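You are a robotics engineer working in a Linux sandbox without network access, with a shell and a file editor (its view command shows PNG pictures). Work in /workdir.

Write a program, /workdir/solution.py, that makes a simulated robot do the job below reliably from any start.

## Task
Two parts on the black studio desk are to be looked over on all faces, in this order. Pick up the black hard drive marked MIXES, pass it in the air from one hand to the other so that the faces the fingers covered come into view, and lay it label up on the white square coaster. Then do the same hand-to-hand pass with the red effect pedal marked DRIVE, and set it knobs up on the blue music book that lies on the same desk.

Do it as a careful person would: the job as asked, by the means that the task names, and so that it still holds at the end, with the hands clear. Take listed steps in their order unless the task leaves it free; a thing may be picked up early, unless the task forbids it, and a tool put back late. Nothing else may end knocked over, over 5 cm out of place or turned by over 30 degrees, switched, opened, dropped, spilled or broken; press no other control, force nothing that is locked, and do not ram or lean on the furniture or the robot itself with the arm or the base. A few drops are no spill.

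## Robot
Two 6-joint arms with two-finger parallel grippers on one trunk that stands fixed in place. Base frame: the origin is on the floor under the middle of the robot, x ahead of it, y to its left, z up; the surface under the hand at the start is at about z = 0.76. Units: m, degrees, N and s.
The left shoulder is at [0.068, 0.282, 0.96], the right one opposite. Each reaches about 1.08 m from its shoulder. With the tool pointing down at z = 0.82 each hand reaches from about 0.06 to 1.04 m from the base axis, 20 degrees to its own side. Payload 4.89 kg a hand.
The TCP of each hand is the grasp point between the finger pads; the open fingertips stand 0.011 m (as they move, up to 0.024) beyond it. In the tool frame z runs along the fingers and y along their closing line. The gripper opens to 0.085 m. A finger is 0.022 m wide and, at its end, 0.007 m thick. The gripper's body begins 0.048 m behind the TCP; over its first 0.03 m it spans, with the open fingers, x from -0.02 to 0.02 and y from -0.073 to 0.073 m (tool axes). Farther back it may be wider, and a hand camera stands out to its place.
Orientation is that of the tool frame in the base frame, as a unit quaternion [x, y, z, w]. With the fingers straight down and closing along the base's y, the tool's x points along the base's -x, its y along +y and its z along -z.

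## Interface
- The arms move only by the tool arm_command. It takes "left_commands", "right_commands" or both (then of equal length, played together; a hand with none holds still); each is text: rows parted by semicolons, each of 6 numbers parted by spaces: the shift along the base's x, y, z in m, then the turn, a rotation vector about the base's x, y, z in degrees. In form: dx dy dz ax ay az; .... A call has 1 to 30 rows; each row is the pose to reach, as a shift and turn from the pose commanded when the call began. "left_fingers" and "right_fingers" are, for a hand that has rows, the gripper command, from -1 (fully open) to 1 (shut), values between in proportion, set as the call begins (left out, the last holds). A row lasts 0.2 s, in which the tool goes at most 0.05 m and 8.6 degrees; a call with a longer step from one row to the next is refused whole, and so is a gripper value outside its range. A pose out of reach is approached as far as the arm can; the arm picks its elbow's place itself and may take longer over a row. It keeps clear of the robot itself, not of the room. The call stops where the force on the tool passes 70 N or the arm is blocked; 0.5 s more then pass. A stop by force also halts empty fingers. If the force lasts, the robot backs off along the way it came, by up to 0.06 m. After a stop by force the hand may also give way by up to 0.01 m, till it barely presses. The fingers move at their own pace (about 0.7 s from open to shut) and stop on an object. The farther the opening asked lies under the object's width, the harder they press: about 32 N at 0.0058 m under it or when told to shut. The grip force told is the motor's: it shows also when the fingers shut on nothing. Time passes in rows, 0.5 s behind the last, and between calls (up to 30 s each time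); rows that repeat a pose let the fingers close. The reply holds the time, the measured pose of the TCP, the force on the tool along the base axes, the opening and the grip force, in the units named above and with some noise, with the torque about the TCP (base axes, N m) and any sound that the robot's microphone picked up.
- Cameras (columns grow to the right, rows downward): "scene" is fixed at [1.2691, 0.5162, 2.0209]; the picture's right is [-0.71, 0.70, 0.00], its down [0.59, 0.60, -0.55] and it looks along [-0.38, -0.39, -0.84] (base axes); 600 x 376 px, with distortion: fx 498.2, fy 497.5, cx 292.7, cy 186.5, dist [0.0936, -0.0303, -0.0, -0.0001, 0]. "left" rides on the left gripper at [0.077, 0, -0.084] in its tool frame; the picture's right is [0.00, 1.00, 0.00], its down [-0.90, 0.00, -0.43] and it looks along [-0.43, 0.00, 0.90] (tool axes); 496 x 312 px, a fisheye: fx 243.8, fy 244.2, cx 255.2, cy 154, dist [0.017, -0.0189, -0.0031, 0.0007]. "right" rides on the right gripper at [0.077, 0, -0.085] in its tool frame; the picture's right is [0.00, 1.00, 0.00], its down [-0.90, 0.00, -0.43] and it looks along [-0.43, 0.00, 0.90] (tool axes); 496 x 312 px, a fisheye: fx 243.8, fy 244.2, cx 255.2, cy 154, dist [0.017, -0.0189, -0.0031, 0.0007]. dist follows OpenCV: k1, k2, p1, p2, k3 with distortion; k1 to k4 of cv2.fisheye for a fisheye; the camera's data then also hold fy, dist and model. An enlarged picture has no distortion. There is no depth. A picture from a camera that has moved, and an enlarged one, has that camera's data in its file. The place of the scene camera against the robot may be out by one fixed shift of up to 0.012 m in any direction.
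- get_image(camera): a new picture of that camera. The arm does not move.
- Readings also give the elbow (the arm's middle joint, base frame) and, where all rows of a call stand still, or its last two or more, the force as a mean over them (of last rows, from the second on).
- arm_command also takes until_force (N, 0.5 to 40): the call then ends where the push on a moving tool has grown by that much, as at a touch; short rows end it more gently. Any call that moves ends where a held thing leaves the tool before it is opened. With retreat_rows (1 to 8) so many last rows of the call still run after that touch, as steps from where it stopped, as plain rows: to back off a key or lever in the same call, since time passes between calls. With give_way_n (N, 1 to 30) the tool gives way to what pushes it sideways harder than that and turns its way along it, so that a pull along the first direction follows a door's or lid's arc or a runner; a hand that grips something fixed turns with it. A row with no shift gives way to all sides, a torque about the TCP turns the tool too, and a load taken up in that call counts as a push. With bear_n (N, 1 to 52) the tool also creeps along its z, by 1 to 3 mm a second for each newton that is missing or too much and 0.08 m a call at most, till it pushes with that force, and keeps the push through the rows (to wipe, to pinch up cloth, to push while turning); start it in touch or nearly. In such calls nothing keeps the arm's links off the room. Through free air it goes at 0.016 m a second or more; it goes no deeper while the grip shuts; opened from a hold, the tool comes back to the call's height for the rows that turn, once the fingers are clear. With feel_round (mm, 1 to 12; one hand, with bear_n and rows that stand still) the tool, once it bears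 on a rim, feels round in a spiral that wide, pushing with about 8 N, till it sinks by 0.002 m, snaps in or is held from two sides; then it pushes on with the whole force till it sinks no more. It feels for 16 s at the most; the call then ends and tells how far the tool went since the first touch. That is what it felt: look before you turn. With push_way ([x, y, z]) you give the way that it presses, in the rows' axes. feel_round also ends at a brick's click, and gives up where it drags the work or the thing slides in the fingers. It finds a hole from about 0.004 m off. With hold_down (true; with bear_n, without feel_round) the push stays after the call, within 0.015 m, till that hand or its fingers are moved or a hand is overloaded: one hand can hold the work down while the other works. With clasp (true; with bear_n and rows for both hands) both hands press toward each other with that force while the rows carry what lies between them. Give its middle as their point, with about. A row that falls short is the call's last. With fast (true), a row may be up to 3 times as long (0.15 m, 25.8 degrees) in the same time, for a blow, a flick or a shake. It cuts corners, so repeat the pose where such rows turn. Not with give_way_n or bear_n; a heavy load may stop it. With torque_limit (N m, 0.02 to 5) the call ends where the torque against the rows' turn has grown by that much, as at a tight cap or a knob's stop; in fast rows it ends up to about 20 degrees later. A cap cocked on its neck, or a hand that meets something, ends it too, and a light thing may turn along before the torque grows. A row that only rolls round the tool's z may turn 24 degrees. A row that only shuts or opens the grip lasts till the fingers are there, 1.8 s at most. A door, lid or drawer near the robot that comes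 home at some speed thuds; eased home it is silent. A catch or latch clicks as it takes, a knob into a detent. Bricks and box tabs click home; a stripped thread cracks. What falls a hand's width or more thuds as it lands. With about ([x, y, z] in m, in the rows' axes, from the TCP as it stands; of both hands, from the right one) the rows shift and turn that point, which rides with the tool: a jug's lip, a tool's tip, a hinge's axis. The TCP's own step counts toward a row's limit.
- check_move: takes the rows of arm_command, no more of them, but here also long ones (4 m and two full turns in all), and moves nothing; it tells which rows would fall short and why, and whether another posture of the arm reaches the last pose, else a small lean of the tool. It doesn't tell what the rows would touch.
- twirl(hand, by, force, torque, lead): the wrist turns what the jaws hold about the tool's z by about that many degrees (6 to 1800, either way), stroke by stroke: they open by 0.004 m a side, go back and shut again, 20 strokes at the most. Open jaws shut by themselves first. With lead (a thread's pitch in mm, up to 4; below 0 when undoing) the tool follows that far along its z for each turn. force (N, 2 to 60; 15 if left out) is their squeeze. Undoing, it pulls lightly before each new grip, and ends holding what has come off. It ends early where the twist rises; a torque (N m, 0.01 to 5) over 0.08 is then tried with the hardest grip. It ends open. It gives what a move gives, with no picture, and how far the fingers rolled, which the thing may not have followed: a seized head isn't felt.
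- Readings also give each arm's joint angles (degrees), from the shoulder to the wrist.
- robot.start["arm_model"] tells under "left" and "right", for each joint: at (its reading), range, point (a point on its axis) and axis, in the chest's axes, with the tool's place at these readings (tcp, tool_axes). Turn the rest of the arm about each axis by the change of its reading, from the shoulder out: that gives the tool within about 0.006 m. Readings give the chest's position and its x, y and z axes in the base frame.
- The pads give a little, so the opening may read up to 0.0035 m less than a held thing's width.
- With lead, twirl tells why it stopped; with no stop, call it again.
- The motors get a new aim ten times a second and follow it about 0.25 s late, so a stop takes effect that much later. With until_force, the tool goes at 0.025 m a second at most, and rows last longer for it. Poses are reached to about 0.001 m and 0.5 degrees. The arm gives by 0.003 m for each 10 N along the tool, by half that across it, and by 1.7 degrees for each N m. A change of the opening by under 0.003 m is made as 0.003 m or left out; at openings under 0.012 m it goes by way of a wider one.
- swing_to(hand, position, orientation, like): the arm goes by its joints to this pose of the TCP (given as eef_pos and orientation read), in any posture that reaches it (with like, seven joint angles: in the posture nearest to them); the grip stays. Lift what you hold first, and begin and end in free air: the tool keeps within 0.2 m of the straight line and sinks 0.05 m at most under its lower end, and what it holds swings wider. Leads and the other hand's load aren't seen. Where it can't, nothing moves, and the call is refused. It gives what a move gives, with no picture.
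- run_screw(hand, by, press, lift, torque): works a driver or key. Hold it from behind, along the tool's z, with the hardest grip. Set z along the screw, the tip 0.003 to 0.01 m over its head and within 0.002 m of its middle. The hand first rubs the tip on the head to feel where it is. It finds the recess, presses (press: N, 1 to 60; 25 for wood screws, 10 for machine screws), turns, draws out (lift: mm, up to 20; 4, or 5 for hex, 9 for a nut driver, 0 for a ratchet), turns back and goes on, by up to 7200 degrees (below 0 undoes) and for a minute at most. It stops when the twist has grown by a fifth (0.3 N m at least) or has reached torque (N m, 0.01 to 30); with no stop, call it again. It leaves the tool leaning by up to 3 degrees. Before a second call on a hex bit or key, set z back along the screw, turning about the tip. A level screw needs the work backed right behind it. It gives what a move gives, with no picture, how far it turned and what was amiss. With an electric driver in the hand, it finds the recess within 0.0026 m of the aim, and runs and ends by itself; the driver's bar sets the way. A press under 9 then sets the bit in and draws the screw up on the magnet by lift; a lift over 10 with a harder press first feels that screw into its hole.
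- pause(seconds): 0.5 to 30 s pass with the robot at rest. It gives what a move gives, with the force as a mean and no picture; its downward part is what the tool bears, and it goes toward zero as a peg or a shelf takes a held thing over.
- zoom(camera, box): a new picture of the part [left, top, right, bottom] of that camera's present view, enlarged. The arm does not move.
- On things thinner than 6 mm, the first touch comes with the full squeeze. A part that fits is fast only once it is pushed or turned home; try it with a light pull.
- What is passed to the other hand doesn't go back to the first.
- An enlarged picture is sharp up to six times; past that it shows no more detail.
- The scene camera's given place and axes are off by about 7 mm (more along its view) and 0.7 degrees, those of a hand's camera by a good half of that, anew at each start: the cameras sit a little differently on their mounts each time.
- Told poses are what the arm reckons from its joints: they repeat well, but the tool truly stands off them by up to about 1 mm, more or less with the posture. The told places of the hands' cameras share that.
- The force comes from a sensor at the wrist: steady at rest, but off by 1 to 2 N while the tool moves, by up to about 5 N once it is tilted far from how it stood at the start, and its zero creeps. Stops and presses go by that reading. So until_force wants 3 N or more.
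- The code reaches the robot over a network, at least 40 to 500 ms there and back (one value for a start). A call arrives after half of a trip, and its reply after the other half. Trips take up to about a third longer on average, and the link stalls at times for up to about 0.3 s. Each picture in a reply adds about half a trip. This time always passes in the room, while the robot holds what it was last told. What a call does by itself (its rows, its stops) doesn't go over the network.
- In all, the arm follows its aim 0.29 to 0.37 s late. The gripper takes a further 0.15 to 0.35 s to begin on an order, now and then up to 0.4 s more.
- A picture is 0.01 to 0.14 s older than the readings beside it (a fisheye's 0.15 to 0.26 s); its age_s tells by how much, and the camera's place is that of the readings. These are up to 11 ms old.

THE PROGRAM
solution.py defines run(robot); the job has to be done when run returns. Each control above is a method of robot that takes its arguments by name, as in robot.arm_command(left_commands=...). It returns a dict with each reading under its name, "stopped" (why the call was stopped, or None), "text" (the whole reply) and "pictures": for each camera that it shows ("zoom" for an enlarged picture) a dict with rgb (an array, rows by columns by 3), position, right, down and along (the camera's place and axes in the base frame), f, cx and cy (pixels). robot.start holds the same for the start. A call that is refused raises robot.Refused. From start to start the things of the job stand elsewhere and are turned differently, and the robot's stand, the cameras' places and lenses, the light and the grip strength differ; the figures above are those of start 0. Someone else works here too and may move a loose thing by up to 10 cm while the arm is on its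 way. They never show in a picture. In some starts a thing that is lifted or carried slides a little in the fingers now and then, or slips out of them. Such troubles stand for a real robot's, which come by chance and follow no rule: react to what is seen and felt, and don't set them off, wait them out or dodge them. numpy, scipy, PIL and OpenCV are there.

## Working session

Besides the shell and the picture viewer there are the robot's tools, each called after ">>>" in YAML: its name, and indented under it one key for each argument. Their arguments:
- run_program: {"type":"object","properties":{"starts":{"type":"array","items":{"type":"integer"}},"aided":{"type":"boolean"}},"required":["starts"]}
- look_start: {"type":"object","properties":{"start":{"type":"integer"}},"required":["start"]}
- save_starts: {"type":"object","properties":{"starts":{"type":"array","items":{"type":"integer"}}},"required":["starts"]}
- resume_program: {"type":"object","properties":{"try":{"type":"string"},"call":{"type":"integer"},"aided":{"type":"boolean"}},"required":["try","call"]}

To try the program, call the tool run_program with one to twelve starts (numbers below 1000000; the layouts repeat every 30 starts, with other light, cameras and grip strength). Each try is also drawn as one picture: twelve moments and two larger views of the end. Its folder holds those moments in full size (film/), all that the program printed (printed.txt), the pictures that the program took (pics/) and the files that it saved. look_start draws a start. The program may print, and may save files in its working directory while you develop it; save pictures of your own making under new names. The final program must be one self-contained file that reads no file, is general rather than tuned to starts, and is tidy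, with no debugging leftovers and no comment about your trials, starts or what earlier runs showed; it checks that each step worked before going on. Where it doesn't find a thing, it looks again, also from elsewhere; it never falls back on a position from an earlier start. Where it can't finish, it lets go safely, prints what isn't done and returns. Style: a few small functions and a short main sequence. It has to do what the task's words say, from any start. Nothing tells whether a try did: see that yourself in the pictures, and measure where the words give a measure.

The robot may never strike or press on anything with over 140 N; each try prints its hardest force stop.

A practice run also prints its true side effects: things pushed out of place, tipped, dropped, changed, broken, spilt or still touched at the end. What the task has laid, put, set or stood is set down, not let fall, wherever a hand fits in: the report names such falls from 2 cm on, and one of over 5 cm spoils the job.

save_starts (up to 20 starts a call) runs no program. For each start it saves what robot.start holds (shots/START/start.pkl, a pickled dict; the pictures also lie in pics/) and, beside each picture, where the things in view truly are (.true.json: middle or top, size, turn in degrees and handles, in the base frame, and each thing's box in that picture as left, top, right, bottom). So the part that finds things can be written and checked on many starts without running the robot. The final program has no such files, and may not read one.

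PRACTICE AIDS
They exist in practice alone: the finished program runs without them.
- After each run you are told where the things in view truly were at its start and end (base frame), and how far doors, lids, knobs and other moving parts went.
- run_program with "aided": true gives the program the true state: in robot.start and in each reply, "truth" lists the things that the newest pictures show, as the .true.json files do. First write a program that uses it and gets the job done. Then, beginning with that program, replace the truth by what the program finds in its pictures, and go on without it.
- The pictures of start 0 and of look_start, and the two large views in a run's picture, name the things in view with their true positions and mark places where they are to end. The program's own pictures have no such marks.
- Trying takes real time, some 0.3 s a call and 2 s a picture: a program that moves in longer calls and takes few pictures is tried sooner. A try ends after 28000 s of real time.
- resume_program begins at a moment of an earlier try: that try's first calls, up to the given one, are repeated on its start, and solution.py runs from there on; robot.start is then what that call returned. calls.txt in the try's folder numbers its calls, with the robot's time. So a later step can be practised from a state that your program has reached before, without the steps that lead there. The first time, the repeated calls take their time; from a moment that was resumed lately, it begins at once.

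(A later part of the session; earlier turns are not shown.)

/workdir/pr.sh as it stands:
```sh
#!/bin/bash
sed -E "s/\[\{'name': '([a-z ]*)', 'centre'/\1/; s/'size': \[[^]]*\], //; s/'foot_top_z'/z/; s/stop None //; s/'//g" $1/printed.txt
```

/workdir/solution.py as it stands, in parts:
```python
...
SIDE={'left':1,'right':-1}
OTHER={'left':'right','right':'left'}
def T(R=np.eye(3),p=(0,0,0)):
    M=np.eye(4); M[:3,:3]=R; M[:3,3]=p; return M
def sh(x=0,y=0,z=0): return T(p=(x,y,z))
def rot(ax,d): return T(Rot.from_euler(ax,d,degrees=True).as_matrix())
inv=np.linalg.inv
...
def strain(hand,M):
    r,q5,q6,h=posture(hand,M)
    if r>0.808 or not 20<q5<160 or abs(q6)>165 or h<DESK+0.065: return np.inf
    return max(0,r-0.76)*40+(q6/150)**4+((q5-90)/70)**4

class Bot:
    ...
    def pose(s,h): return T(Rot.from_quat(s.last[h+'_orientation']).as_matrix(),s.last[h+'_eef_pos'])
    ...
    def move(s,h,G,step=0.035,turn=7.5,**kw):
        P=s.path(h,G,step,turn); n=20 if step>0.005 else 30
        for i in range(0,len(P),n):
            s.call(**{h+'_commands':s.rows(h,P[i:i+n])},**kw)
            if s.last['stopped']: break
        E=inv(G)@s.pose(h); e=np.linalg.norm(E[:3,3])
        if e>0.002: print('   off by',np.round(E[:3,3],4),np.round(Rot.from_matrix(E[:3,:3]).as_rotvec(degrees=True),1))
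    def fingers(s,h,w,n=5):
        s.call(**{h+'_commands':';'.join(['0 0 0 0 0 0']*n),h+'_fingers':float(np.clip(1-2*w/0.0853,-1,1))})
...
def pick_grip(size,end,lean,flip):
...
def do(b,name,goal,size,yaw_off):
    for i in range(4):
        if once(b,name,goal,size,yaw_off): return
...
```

```bash
cd /workdir; ./pr.sh runs/005_start0 | head -150 | cut -c1-200 | sed -E 's/ T=.*//'
```

```text
   truth ([0.749, 0.174, 0.767], -47.0, 0, [0.76, 0.775])
   truth ([0.744, 0.379, 0.762], 127.0, 0, [0.76, 0.764])
plan (np.float64(1.4491760127934248), left, -1, 15, 0, -1, 180, 40, np.int64(60))
t=2.2 | r [0.4995, -0.3496, 0.9996] w=0.0853 g=0 F=[0.6, 0.1, 0.1]
t=4.5 | l [0.7303, 0.1939, 0.8794] w=0.0853 g=0 F=[-0.2, 1.2, -0.9]
   truth ([0.749, 0.174, 0.767], -47.0, 0, [0.76, 0.775])
t=8.1 | l [0.7295, 0.1942, 0.8076] w=0.0853 g=0 F=[0.8, 0.8, -0.4]
t=10.4 | l [0.7307, 0.1947, 0.7795] w=0.0853 g=0 F=[0.6, 0.7, -0.7]
t=12.5 | l [0.7304, 0.1948, 0.7796] w=0.0779 g=32 F=[0.0, 1.4, 3.5]
   truth ([0.749, 0.174, 0.768], -47.0, 0, [0.76, 0.775])
t=13.5 | l [0.7307, 0.194, 0.7876] w=0.0779 g=31 F=[0.3, 0.8, -2.1]
   truth ([0.75, 0.173, 0.775], -47.0, 1, [0.767, 0.784])
t=14.9 | l [0.7305, 0.1938, 0.8093] w=0.0779 g=32 F=[0.2, 1.1, -3.0]
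   truth ([0.749, 0.173, 0.797], -47.0, 0, [0.79, 0.805])
t=16.8 | l [0.7299, 0.1943, 0.8588] w=0.0779 g=32 F=[0.1, 1.5, -3.1]
   truth ([0.749, 0.174, 0.847], -47.0, 0, [0.839, 0.854])
t=18.8 | l [0.7044, 0.0275, 0.877] w=0.0779 g=32 F=[2.0, 1.9, -2.7]
   truth ([0.725, 0.008, 0.867], -31.0, 32, [0.839, 0.894])
   want [0.725  0.0086 0.867 ]
t=20.4 | r [0.5, -0.3492, 0.9995] w=0.0451 g=0 F=[0.3, 0.2, -0.1]
t=23.1 | r [0.6845, -0.0984, 0.9379] w=0.0451 g=0 F=[-1.5, -1.4, 0.8]
t=27.5 | r [0.7225, -0.0315, 0.8891] w=0.0451 g=0 F=[-1.1, -1.7, 1.1]
   truth ([0.725, 0.008, 0.867], -31.0, 32, [0.84, 0.894])
t=30.1 | r [0.7225, -0.0318, 0.8888] w=0.0151 g=32 F=[-1.4, -3.2, 1.4]
   truth ([0.726, 0.008, 0.868], -30.0, 32, [0.84, 0.895])
t=32.2 | l [0.7039, 0.0271, 0.8765] w=0.0853 g=0 F=[1.5, 2.4, -0.9]
   truth ([0.726, 0.008, 0.868], -30.0, 32, [0.84, 0.895])
t=34.4 | l [0.7077, 0.0853, 0.9588] w=0.0853 g=0 F=[1.8, 2.1, -1.6]
   truth ([0.726, 0.008, 0.868], -30.0, 32, [0.84, 0.895])
t=37.4 | l [0.4997, 0.3499, 0.9998] w=0.0853 g=0 F=[-0.5, -0.3, -0.9]
t=41.1 | r [0.7364, 0.3482, 0.8844] w=0.0147 g=32 F=[-2.5, -2.6, 1.9]
t=43.5 | r [0.7348, 0.3493, 0.8249] w=0.0147 g=32 F=[-2.5, -2.2, 1.6]
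   truth ([0.751, 0.385, 0.804], -50.0, 32, [0.776, 0.831])
   want [0.7516 0.3854 0.803 ]
t=47.9 stop stopped in row 17 (right hand): the force on the tool changed by as much as was asked; the commanded pose now lies on the rows line, as far along as the tool got | r [0.7352, 0.3481, 0.811
   off by [-0.      0.0022 -0.0019] [-0.6  0.1  0.1]
   touch at [-0.0004 -0.0003 -0.0021]
   truth ([0.752, 0.385, 0.791], -50.0, 31, [0.764, 0.817])
t=49.5 | r [0.7352, 0.3481, 0.8113] w=0.0304 g=0 F=[-2.6, -1.9, 1.1]
   truth ([0.75, 0.383, 0.788], -51.0, 25, [0.764, 0.811])
t=51.0 | r [0.7352, 0.3482, 0.8112] w=0.0456 g=0 F=[-2.1, -2.2, 1.1]
   truth ([0.748, 0.381, 0.785], -51.0, 20, [0.764, 0.805])
t=52.6 | r [0.7353, 0.3482, 0.811] w=0.0548 g=0 F=[-2.5, -2.0, 1.2]
   truth ([0.746, 0.38, 0.783], -51.0, 17, [0.764, 0.801])
   low 0.007095124911381534
t=53.8 | r [0.7354, 0.3483, 0.8057] w=0.0548 g=1 F=[-2.0, -2.5, 0.8]
   truth ([0.746, 0.38, 0.78], -51.0, 13, [0.764, 0.796])
t=55.1 | r [0.7301, 0.3431, 0.806] w=0.0548 g=0 F=[-1.9, -2.3, 1.1]
   truth ([0.745, 0.378, 0.779], -51.0, 11, [0.764, 0.793])
t=56.5 | r [0.7245, 0.3389, 0.806] w=0.0548 g=0 F=[-1.7, -1.9, 0.7]
   truth ([0.744, 0.377, 0.777], -51.0, 9, [0.764, 0.791])
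t=57.9 | r [0.7192, 0.3351, 0.807] w=0.0544 g=0 F=[-1.8, -2.3, 1.1]
   truth ([0.746, 0.378, 0.771], -51.0, 0, [0.764, 0.779])
t=59.2 | r [0.7138, 0.3299, 0.8055] w=0.0544 g=0 F=[-1.9, -2.3, 1.9]
   truth ([0.746, 0.378, 0.771], -51.0, 0, [0.764, 0.779])
t=61.1 | r [0.6875, 0.3079, 0.8276] w=0.0544 g=0 F=[-2.1, -2.0, 1.6]
t=62.4 | r [0.6871, 0.308, 0.8268] w=0.0853 g=0 F=[-1.8, -1.9, 2.0]
t=63.9 | r [0.6872, 0.3085, 0.9471] w=0.0853 g=0 F=[-2.1, -2.2, 1.2]
   truth ([0.746, 0.378, 0.771], -51.0, 0, [0.764, 0.779])
   truth ([0.744, 0.379, 0.762], 127.0, 0, [0.76, 0.764])
   truth ([0.73, -0.034, 0.785], 150.0, 0, [0.76, 0.81])
   truth ([0.782, -0.408, 0.764], 134.0, 0, [0.76, 0.768])
plan (np.float64(0.931193941410457), left, 1, 15, 180, 1, 0, 0, np.int64(60))
t=68.7 | r [0.4997, -0.3502, 0.9999] w=0.0853 g=0 F=[0.5, 0.4, 0.4]
t=72.2 | l [0.7152, -0.0582, 0.8874] w=0.0853 g=0 F=[-1.3, -0.5, 0.4]
   truth ([0.73, -0.034, 0.785], 150.0, 0, [0.76, 0.81])
t=75.8 | l [0.7162, -0.0595, 0.8188] w=0.0853 g=0 F=[-1.4, -1.2, 1.2]
t=78.1 | l [0.7158, -0.0581, 0.7872] w=0.0853 g=0 F=[-1.2, -0.3, 1.1]
t=80.2 | l [0.7156, -0.0581, 0.7871] w=0.0659 g=31 F=[-2.6, -0.3, 0.5]
   truth ([0.73, -0.034, 0.785], 150.0, 0, [0.76, 0.81])
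t=81.4 | l [0.7166, -0.0588, 0.7981] w=0.0659 g=32 F=[-1.3, 0.0, -3.3]
   truth ([0.73, -0.035, 0.796], 150.0, 0, [0.771, 0.821])
t=82.6 | l [0.7154, -0.0588, 0.8179] w=0.0659 g=32 F=[-0.8, -0.6, -3.1]
   truth ([0.729, -0.034, 0.815], 150.0, 0, [0.79, 0.841])
t=84.6 | l [0.7155, -0.0585, 0.8675] w=0.0659 g=32 F=[-1.5, -0.8, -2.6]
   truth ([0.729, -0.034, 0.865], 150.0, 0, [0.84, 0.89])
t=88.3 stop stopped in row 13 (left hand): the held thing left the tool; the commanded pose is now the measured one | l [0.7058, 0.031, 0.882] w=0.0357 g=2 F=[2.2, 1.8, -1.0]
   truth ([0.478, 0.105, 0.058], -26.0, 4, [0.029, 0.087])
   truth ([0.782, -0.408, 0.764], 134.0, 0, [0.76, 0.768])
plan (np.float64(0.965978028041103), left, -1, 15, 0, -1, 180, 0, np.int64(60))
t=89.3 | r [0.5, -0.3503, 1.0] w=0.0853 g=0 F=[0.3, 0.2, 0.2]
t=92.8 | l [0.4649, 0.0799, 0.8883] w=0.0853 g=0 F=[-1.1, -0.2, 0.9]
   truth ([0.41, -0.068, 0.025], 126.0, 180, [0.0, 0.05])
   truth ([0.41, -0.068, 0.025], 126.0, 180, [0.0, 0.05])
   truth ([0.782, -0.408, 0.764], 134.0, 0, [0.76, 0.768])
plan (np.float64(0.9035756142601093), left, 1, 15, 180, 1, 0, 0, np.int64(60))
t=94.0 | r [0.5001, -0.3503, 1.0] w=0.0853 g=0 F=[0.2, 0.1, 0.1]
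t=95.9 | l [0.3871, -0.085, 0.8876] w=0.0853 g=0 F=[-1.1, 0.2, 0.0]
   truth ([0.41, -0.068, 0.025], 126.0, 180, [0.0, 0.05])
t=99.6 | l [0.3875, -0.0846, 0.8175] w=0.0853 g=0 F=[-0.8, 0.1, 0.2]
t=101.8 | l [0.3868, -0.0847, 0.788] w=0.0853 g=0 F=[-0.7, 0.4, 0.2]
t=104.7 | l [0.3867, -0.0845, 0.7879] w=0.0000 g=26 F=[-0.3, 0.6, 0.1]
   truth ([0.41, -0.068, 0.025], 126.0, 180, [0.0, 0.05])
t=105.7 | l [0.3871, -0.0846, 0.798] w=0.0000 g=26 F=[-0.3, 0.2, -0.2]
   truth ([0.41, -0.068, 0.025], 126.0, 180, [0.0, 0.05])
t=107.0 | l [0.3872, -0.0844, 0.8181] w=0.0000 g=26 F=[-0.8, -0.1, 0.1]
   truth ([0.41, -0.068, 0.025], 126.0, 180, [0.0, 0.05])
t=108.8 | l [0.3866, -0.0851, 0.8674] w=0.0000 g=26 F=[-1.0, 0.3, -0.7]
   truth ([0.41, -0.068, 0.025], 126.0, 180, [0.0, 0.05])
t=111.7 | l [0.7052, 0.0319, 0.8815] w=0.0000 g=26 F=[1.6, 2.1, -1.3]
   truth ([0.41, -0.068, 0.025], 126.0, 180, [0.0, 0.05])
   want [0.727  0.0121 0.8719]
t=113.1 | r [0.4993, -0.3495, 1.0] w=0.0645 g=0 F=[0.5, -0.3, -0.2]
t=116.0 | r [0.6898, -0.0886, 0.938] w=0.0645 g=0 F=[-1.4, -1.4, 1.1]
t=120.4 | r [0.7277, -0.0228, 0.8907] w=0.0645 g=0 F=[-1.1, -1.5, 1.2]
   truth ([0.41, -0.068, 0.025], 126.0, 180, [0.0, 0.05])
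t=123.3 | r [0.7277, -0.0228, 0.8906] w=0.0000 g=23 F=[-1.5, -1.8, 1.1]
   truth ([0.41, -0.068, 0.025], 126.0, 180, [0.0, 0.05])
t=125.9 | l [0.7049, 0.0316, 0.8815] w=0.0853 g=0 F=[2.2, 1.7, -1.5]
   truth ([0.41, -0.068, 0.025], 126.0, 180, [0.0, 0.05])
t=128.0 | l [0.7089, 0.0882, 0.9626] w=0.0853 g=0 F=[1.7, 1.0, -2.0]
   truth ([0.41, -0.068, 0.025], 126.0, 180, [0.0, 0.05])
t=131.1 | l [0.4996, 0.3497, 0.9999] w=0.0853 g=0 F=[-0.1, -0.3, -0.9]
t=134.1 | r [0.7663, -0.4271, 0.8888] w=0.0000 g=24 F=[-3.3, -3.1, 1.9]
t=135.6 | r [0.7659, -0.4252, 0.8307] w=0.0000 g=24 F=[-3.2, -2.8, 2.5]
   truth ([0.41, -0.068, 0.025], 126.0, 180, [0.0, 0.05])
   want [ 0.796  -0.408   0.8119]
t=140.0 | r [0.7664, -0.4261, 0.8137] w=0.0000 g=23 F=[-3.3, -3.0, 2.3]
   touch at [ 0.0004 -0.0001 -0.005 ]
   truth ([0.41, -0.068, 0.025], 126.0, 180, [0.0, 0.05])
t=141.7 | r [0.7664, -0.4261, 0.8137] w=0.0491 g=0 F=[-3.2, -2.7, 2.7]
   truth ([0.41, -0.068, 0.025], 126.0, 180, [0.0, 0.05])
t=143.3 | r [0.7664, -0.4261, 0.8137] w=0.0640 g=0 F=[-3.3, -2.9, 2.6]
   truth ([0.41, -0.068, 0.025], 126.0, 180, [0.0, 0.05])
t=144.8 | r [0.7664, -0.4261, 0.8137] w=0.0739 g=0 F=[-3.2, -3.0, 2.8]
   truth ([0.41, -0.068, 0.025], 126.0, 180, [0.0, 0.05])
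   low 0.0004006724506057102
t=145.8 | r [0.7665, -0.426, 0.8149] w=0.0739 g=0 F=[-3.1, -3.0, 2.2]
   truth ([0.41, -0.068, 0.025], 126.0, 180, [0.0, 0.05])
t=147.2 | r [0.759, -0.4262, 0.8154] w=0.0739 g=0 F=[-3.1, -2.9, 2.1]
   truth ([0.41, -0.068, 0.025], 126.0, 180, [0.0, 0.05])
t=148.5 | r [0.7519, -0.4265, 0.8155] w=0.0739 g=0 F=[-3.4, -3.1, 1.9]
   truth ([0.41, -0.068, 0.025], 126.0, 180, [0.0, 0.05])
t=149.9 | r [0.7452, -0.4259, 0.8153] w=0.0739 g=0 F=[-2.7, -2.8, 2.0]
   truth ([0.41, -0.068, 0.025], 126.0, 180, [0.0, 0.05])
t=151.3 | r [0.7379, -0.426, 0.8153] w=0.0739 g=0 F=[-2.9, -3.0, 1.9]
   truth ([0.41, -0.068, 0.025], 126.0, 180, [0.0, 0.05])
t=153.0 | r [0.704, -0.4266, 0.8368] w=0.0739 g=0 F=[-3.2, -3.0, 2.0]
t=154.3 | r [0.7041, -0.4266, 0.8367] w=0.0853 g=0 F=[-2.9, -3.1, 1.8]
t=155.7 | r [0.704, -0.4263, 0.9569] w=0.0853 g=0 F=[-3.1, -2.6, 1.9]
   truth ([0.41, -0.068, 0.025], 126.0, 180, [0.0, 0.05])
   truth ([0.782, -0.408, 0.764], 134.0, 0, [0.76, 0.768])
```

View /workdir/runs/005_start0/film.png

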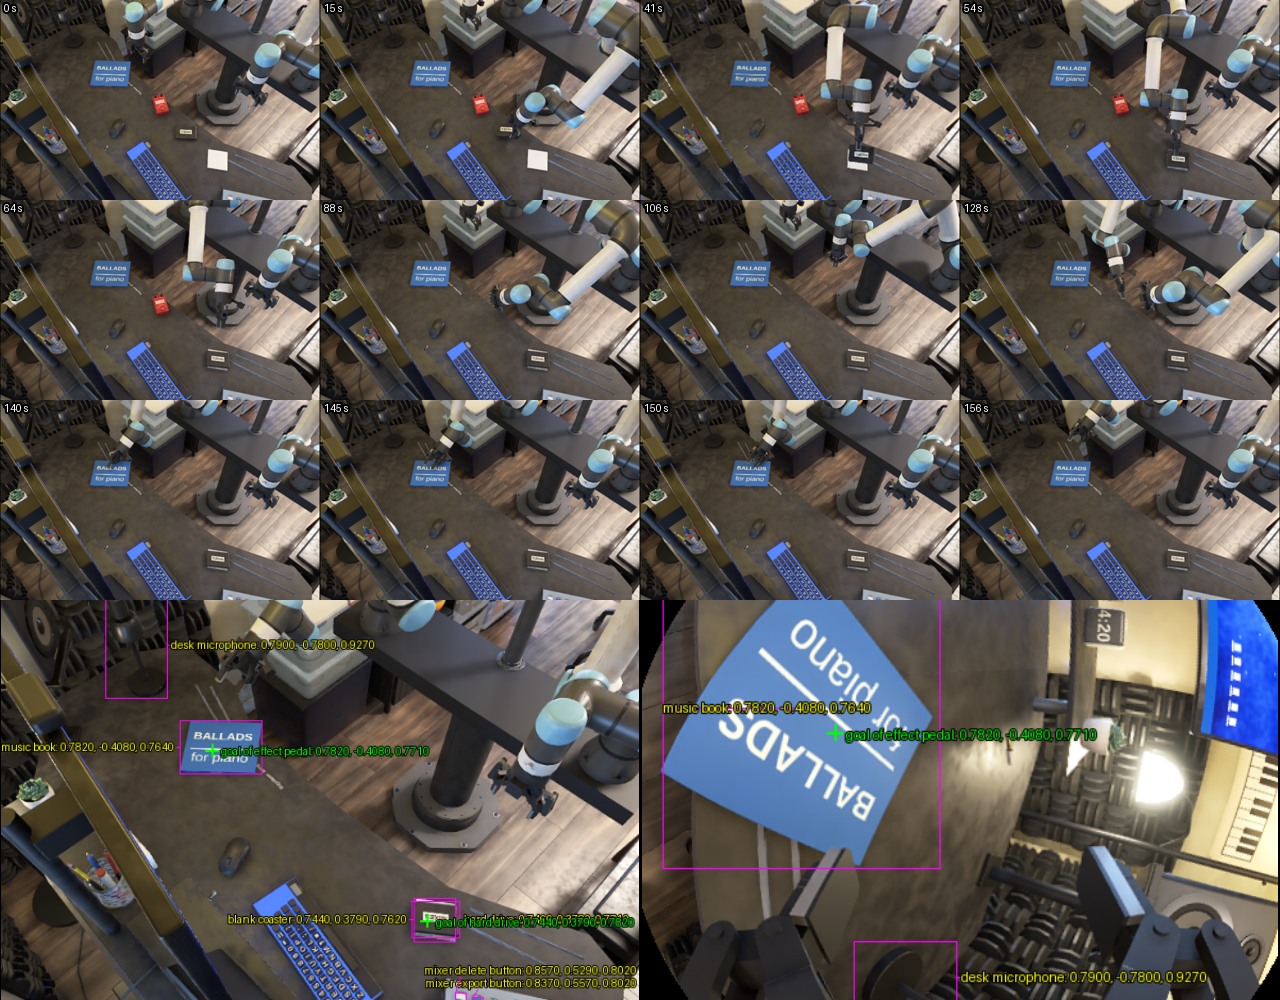

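```bash
cd /workdir; cp solution.py proto1.py; python3 - <<'E'
s=open('proto1.py').read()
s=s[:s.index('def do(')]
s+='''
def get(b,name):
    t=[t for t in b.last['truth'] if t['name']==name]
    if not t:
        L=b.r.get_image(camera='scene'); t=[t for t in L['truth'] if t['name']==name]
    return t[0] if t else None
def quiet(b,**kw):
    b.last=b.r.arm_command(**kw); return b.last
def trial(b,name,size,yo,off):
    b.call=lambda **kw: quiet(b,**kw)
    t=get(b,name)
    if t is None or t['centre'][2]<0.7 or t['tilt']>5: print('gone',t); return
    O=sh(t['centre'][0],t['centre'][1],t['foot_top_z'][0]+size[2]/2)@rot('z',t['yaw']+yo)
    best=(np.inf,)
    for A,end,lean,fa in itertools.product(SIDE,(1,-1),(15,) if off else (0,),(0,180)):
        G=pick_grip(size,end,lean,fa)
        if not off: G[0,3]=0
        c=strain(A,O@G)
        if c<best[0]: best=(c,A,G)
    if len(best)<2: print('no reach'); return
    _,A,G=best
    b.move(OTHER[A],sh(0.45,-SIDE[A]*0.4,1.0)@rot('y',180))
    b.move(A,sh(z=0.08)@O@G,**{A+'_fingers':-1})
    t2=get(b,name)
    if np.linalg.norm(np.subtract(t2['centre'],t['centre']))>0.002: print('MOVED at hover',b.last['clock'],t['centre'],t2['centre'],t['yaw'],t2['yaw']); return
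    b.move(A,O@G,step=0.005,until_force=8)
    t2=get(b,name)
    if np.linalg.norm(np.subtract(t2['centre'],t['centre']))>0.002: print('MOVED at descent',b.last['clock'],t['centre'],t2['centre'],t['yaw'],t2['yaw']); b.move(A,sh(z=0.08)@O@G); return
    b.fingers(A,0)
    print('PICK',name,A,'off',off,'t',b.last['clock'],'g',b.last[A+'_grip_force'])
    old=None
    W=sh(0.73,O[1,3],O[2,3])@T(O[:3,:3])
    for M in [sh(z=0.02)@O,sh(z=0.04)@O,sh(z=0.07)@O,sh(z=0.07)@W]+[sh(z=0.07)@W@rot('z',20),sh(0,0.05*SIDE[A],0.07)@W@rot('x',25),sh(0,0.1*SIDE[A],0.07)@W,sh(0,0.05*SIDE[A],0.1)@W@rot('x',-25),sh(z=0.07)@W]*2+[sh(z=0.07)@O]:
        b.move(A,M@G)
        t=get(b,name); rel=(inv(b.pose(A))@np.r_[t['centre'],1])[:3]*1000
        if old is None or np.linalg.norm(rel-old)>1.8 or b.last['stopped']:
            print('  t',b.last['clock'],'rel',rel.round(0),t['centre'],t['yaw'],t['tilt'],'w',b.last[A+'_gripper_width'],b.last[A+'_grip_force'],b.last['stopped'],[ (k,v) for k,v in b.last.items() if 'sound' in k or 'hear' in k]); old=rel
        if b.last[A+'_gripper_width']<size[1]-0.01: print('  LOST',b.pose(A)[:3,3]); b.fingers(A,1); b.move(A,sh(z=0.1)@O@G);print('   rests',get(b,name)); return
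    b.move(A,sh(z=0.02)@O@G); b.move(A,O@G,step=0.004,until_force=4); b.fingers(A,1); b.move(A,sh(z=0.1)@O@G)
def run(robot):
    b=Bot(robot)
    k=int(abs(robot.start['left_eef_pos'][0])*1e4)%2
    for off in (k,1-k):
        trial(b,'hard drive',(0.11,0.078,0.015),0,off)
        trial(b,'effect pedal',(0.115,0.066,0.034),90,off)
'''
open('solution.py','w').write(s)
E
```

```text
(no output)
```

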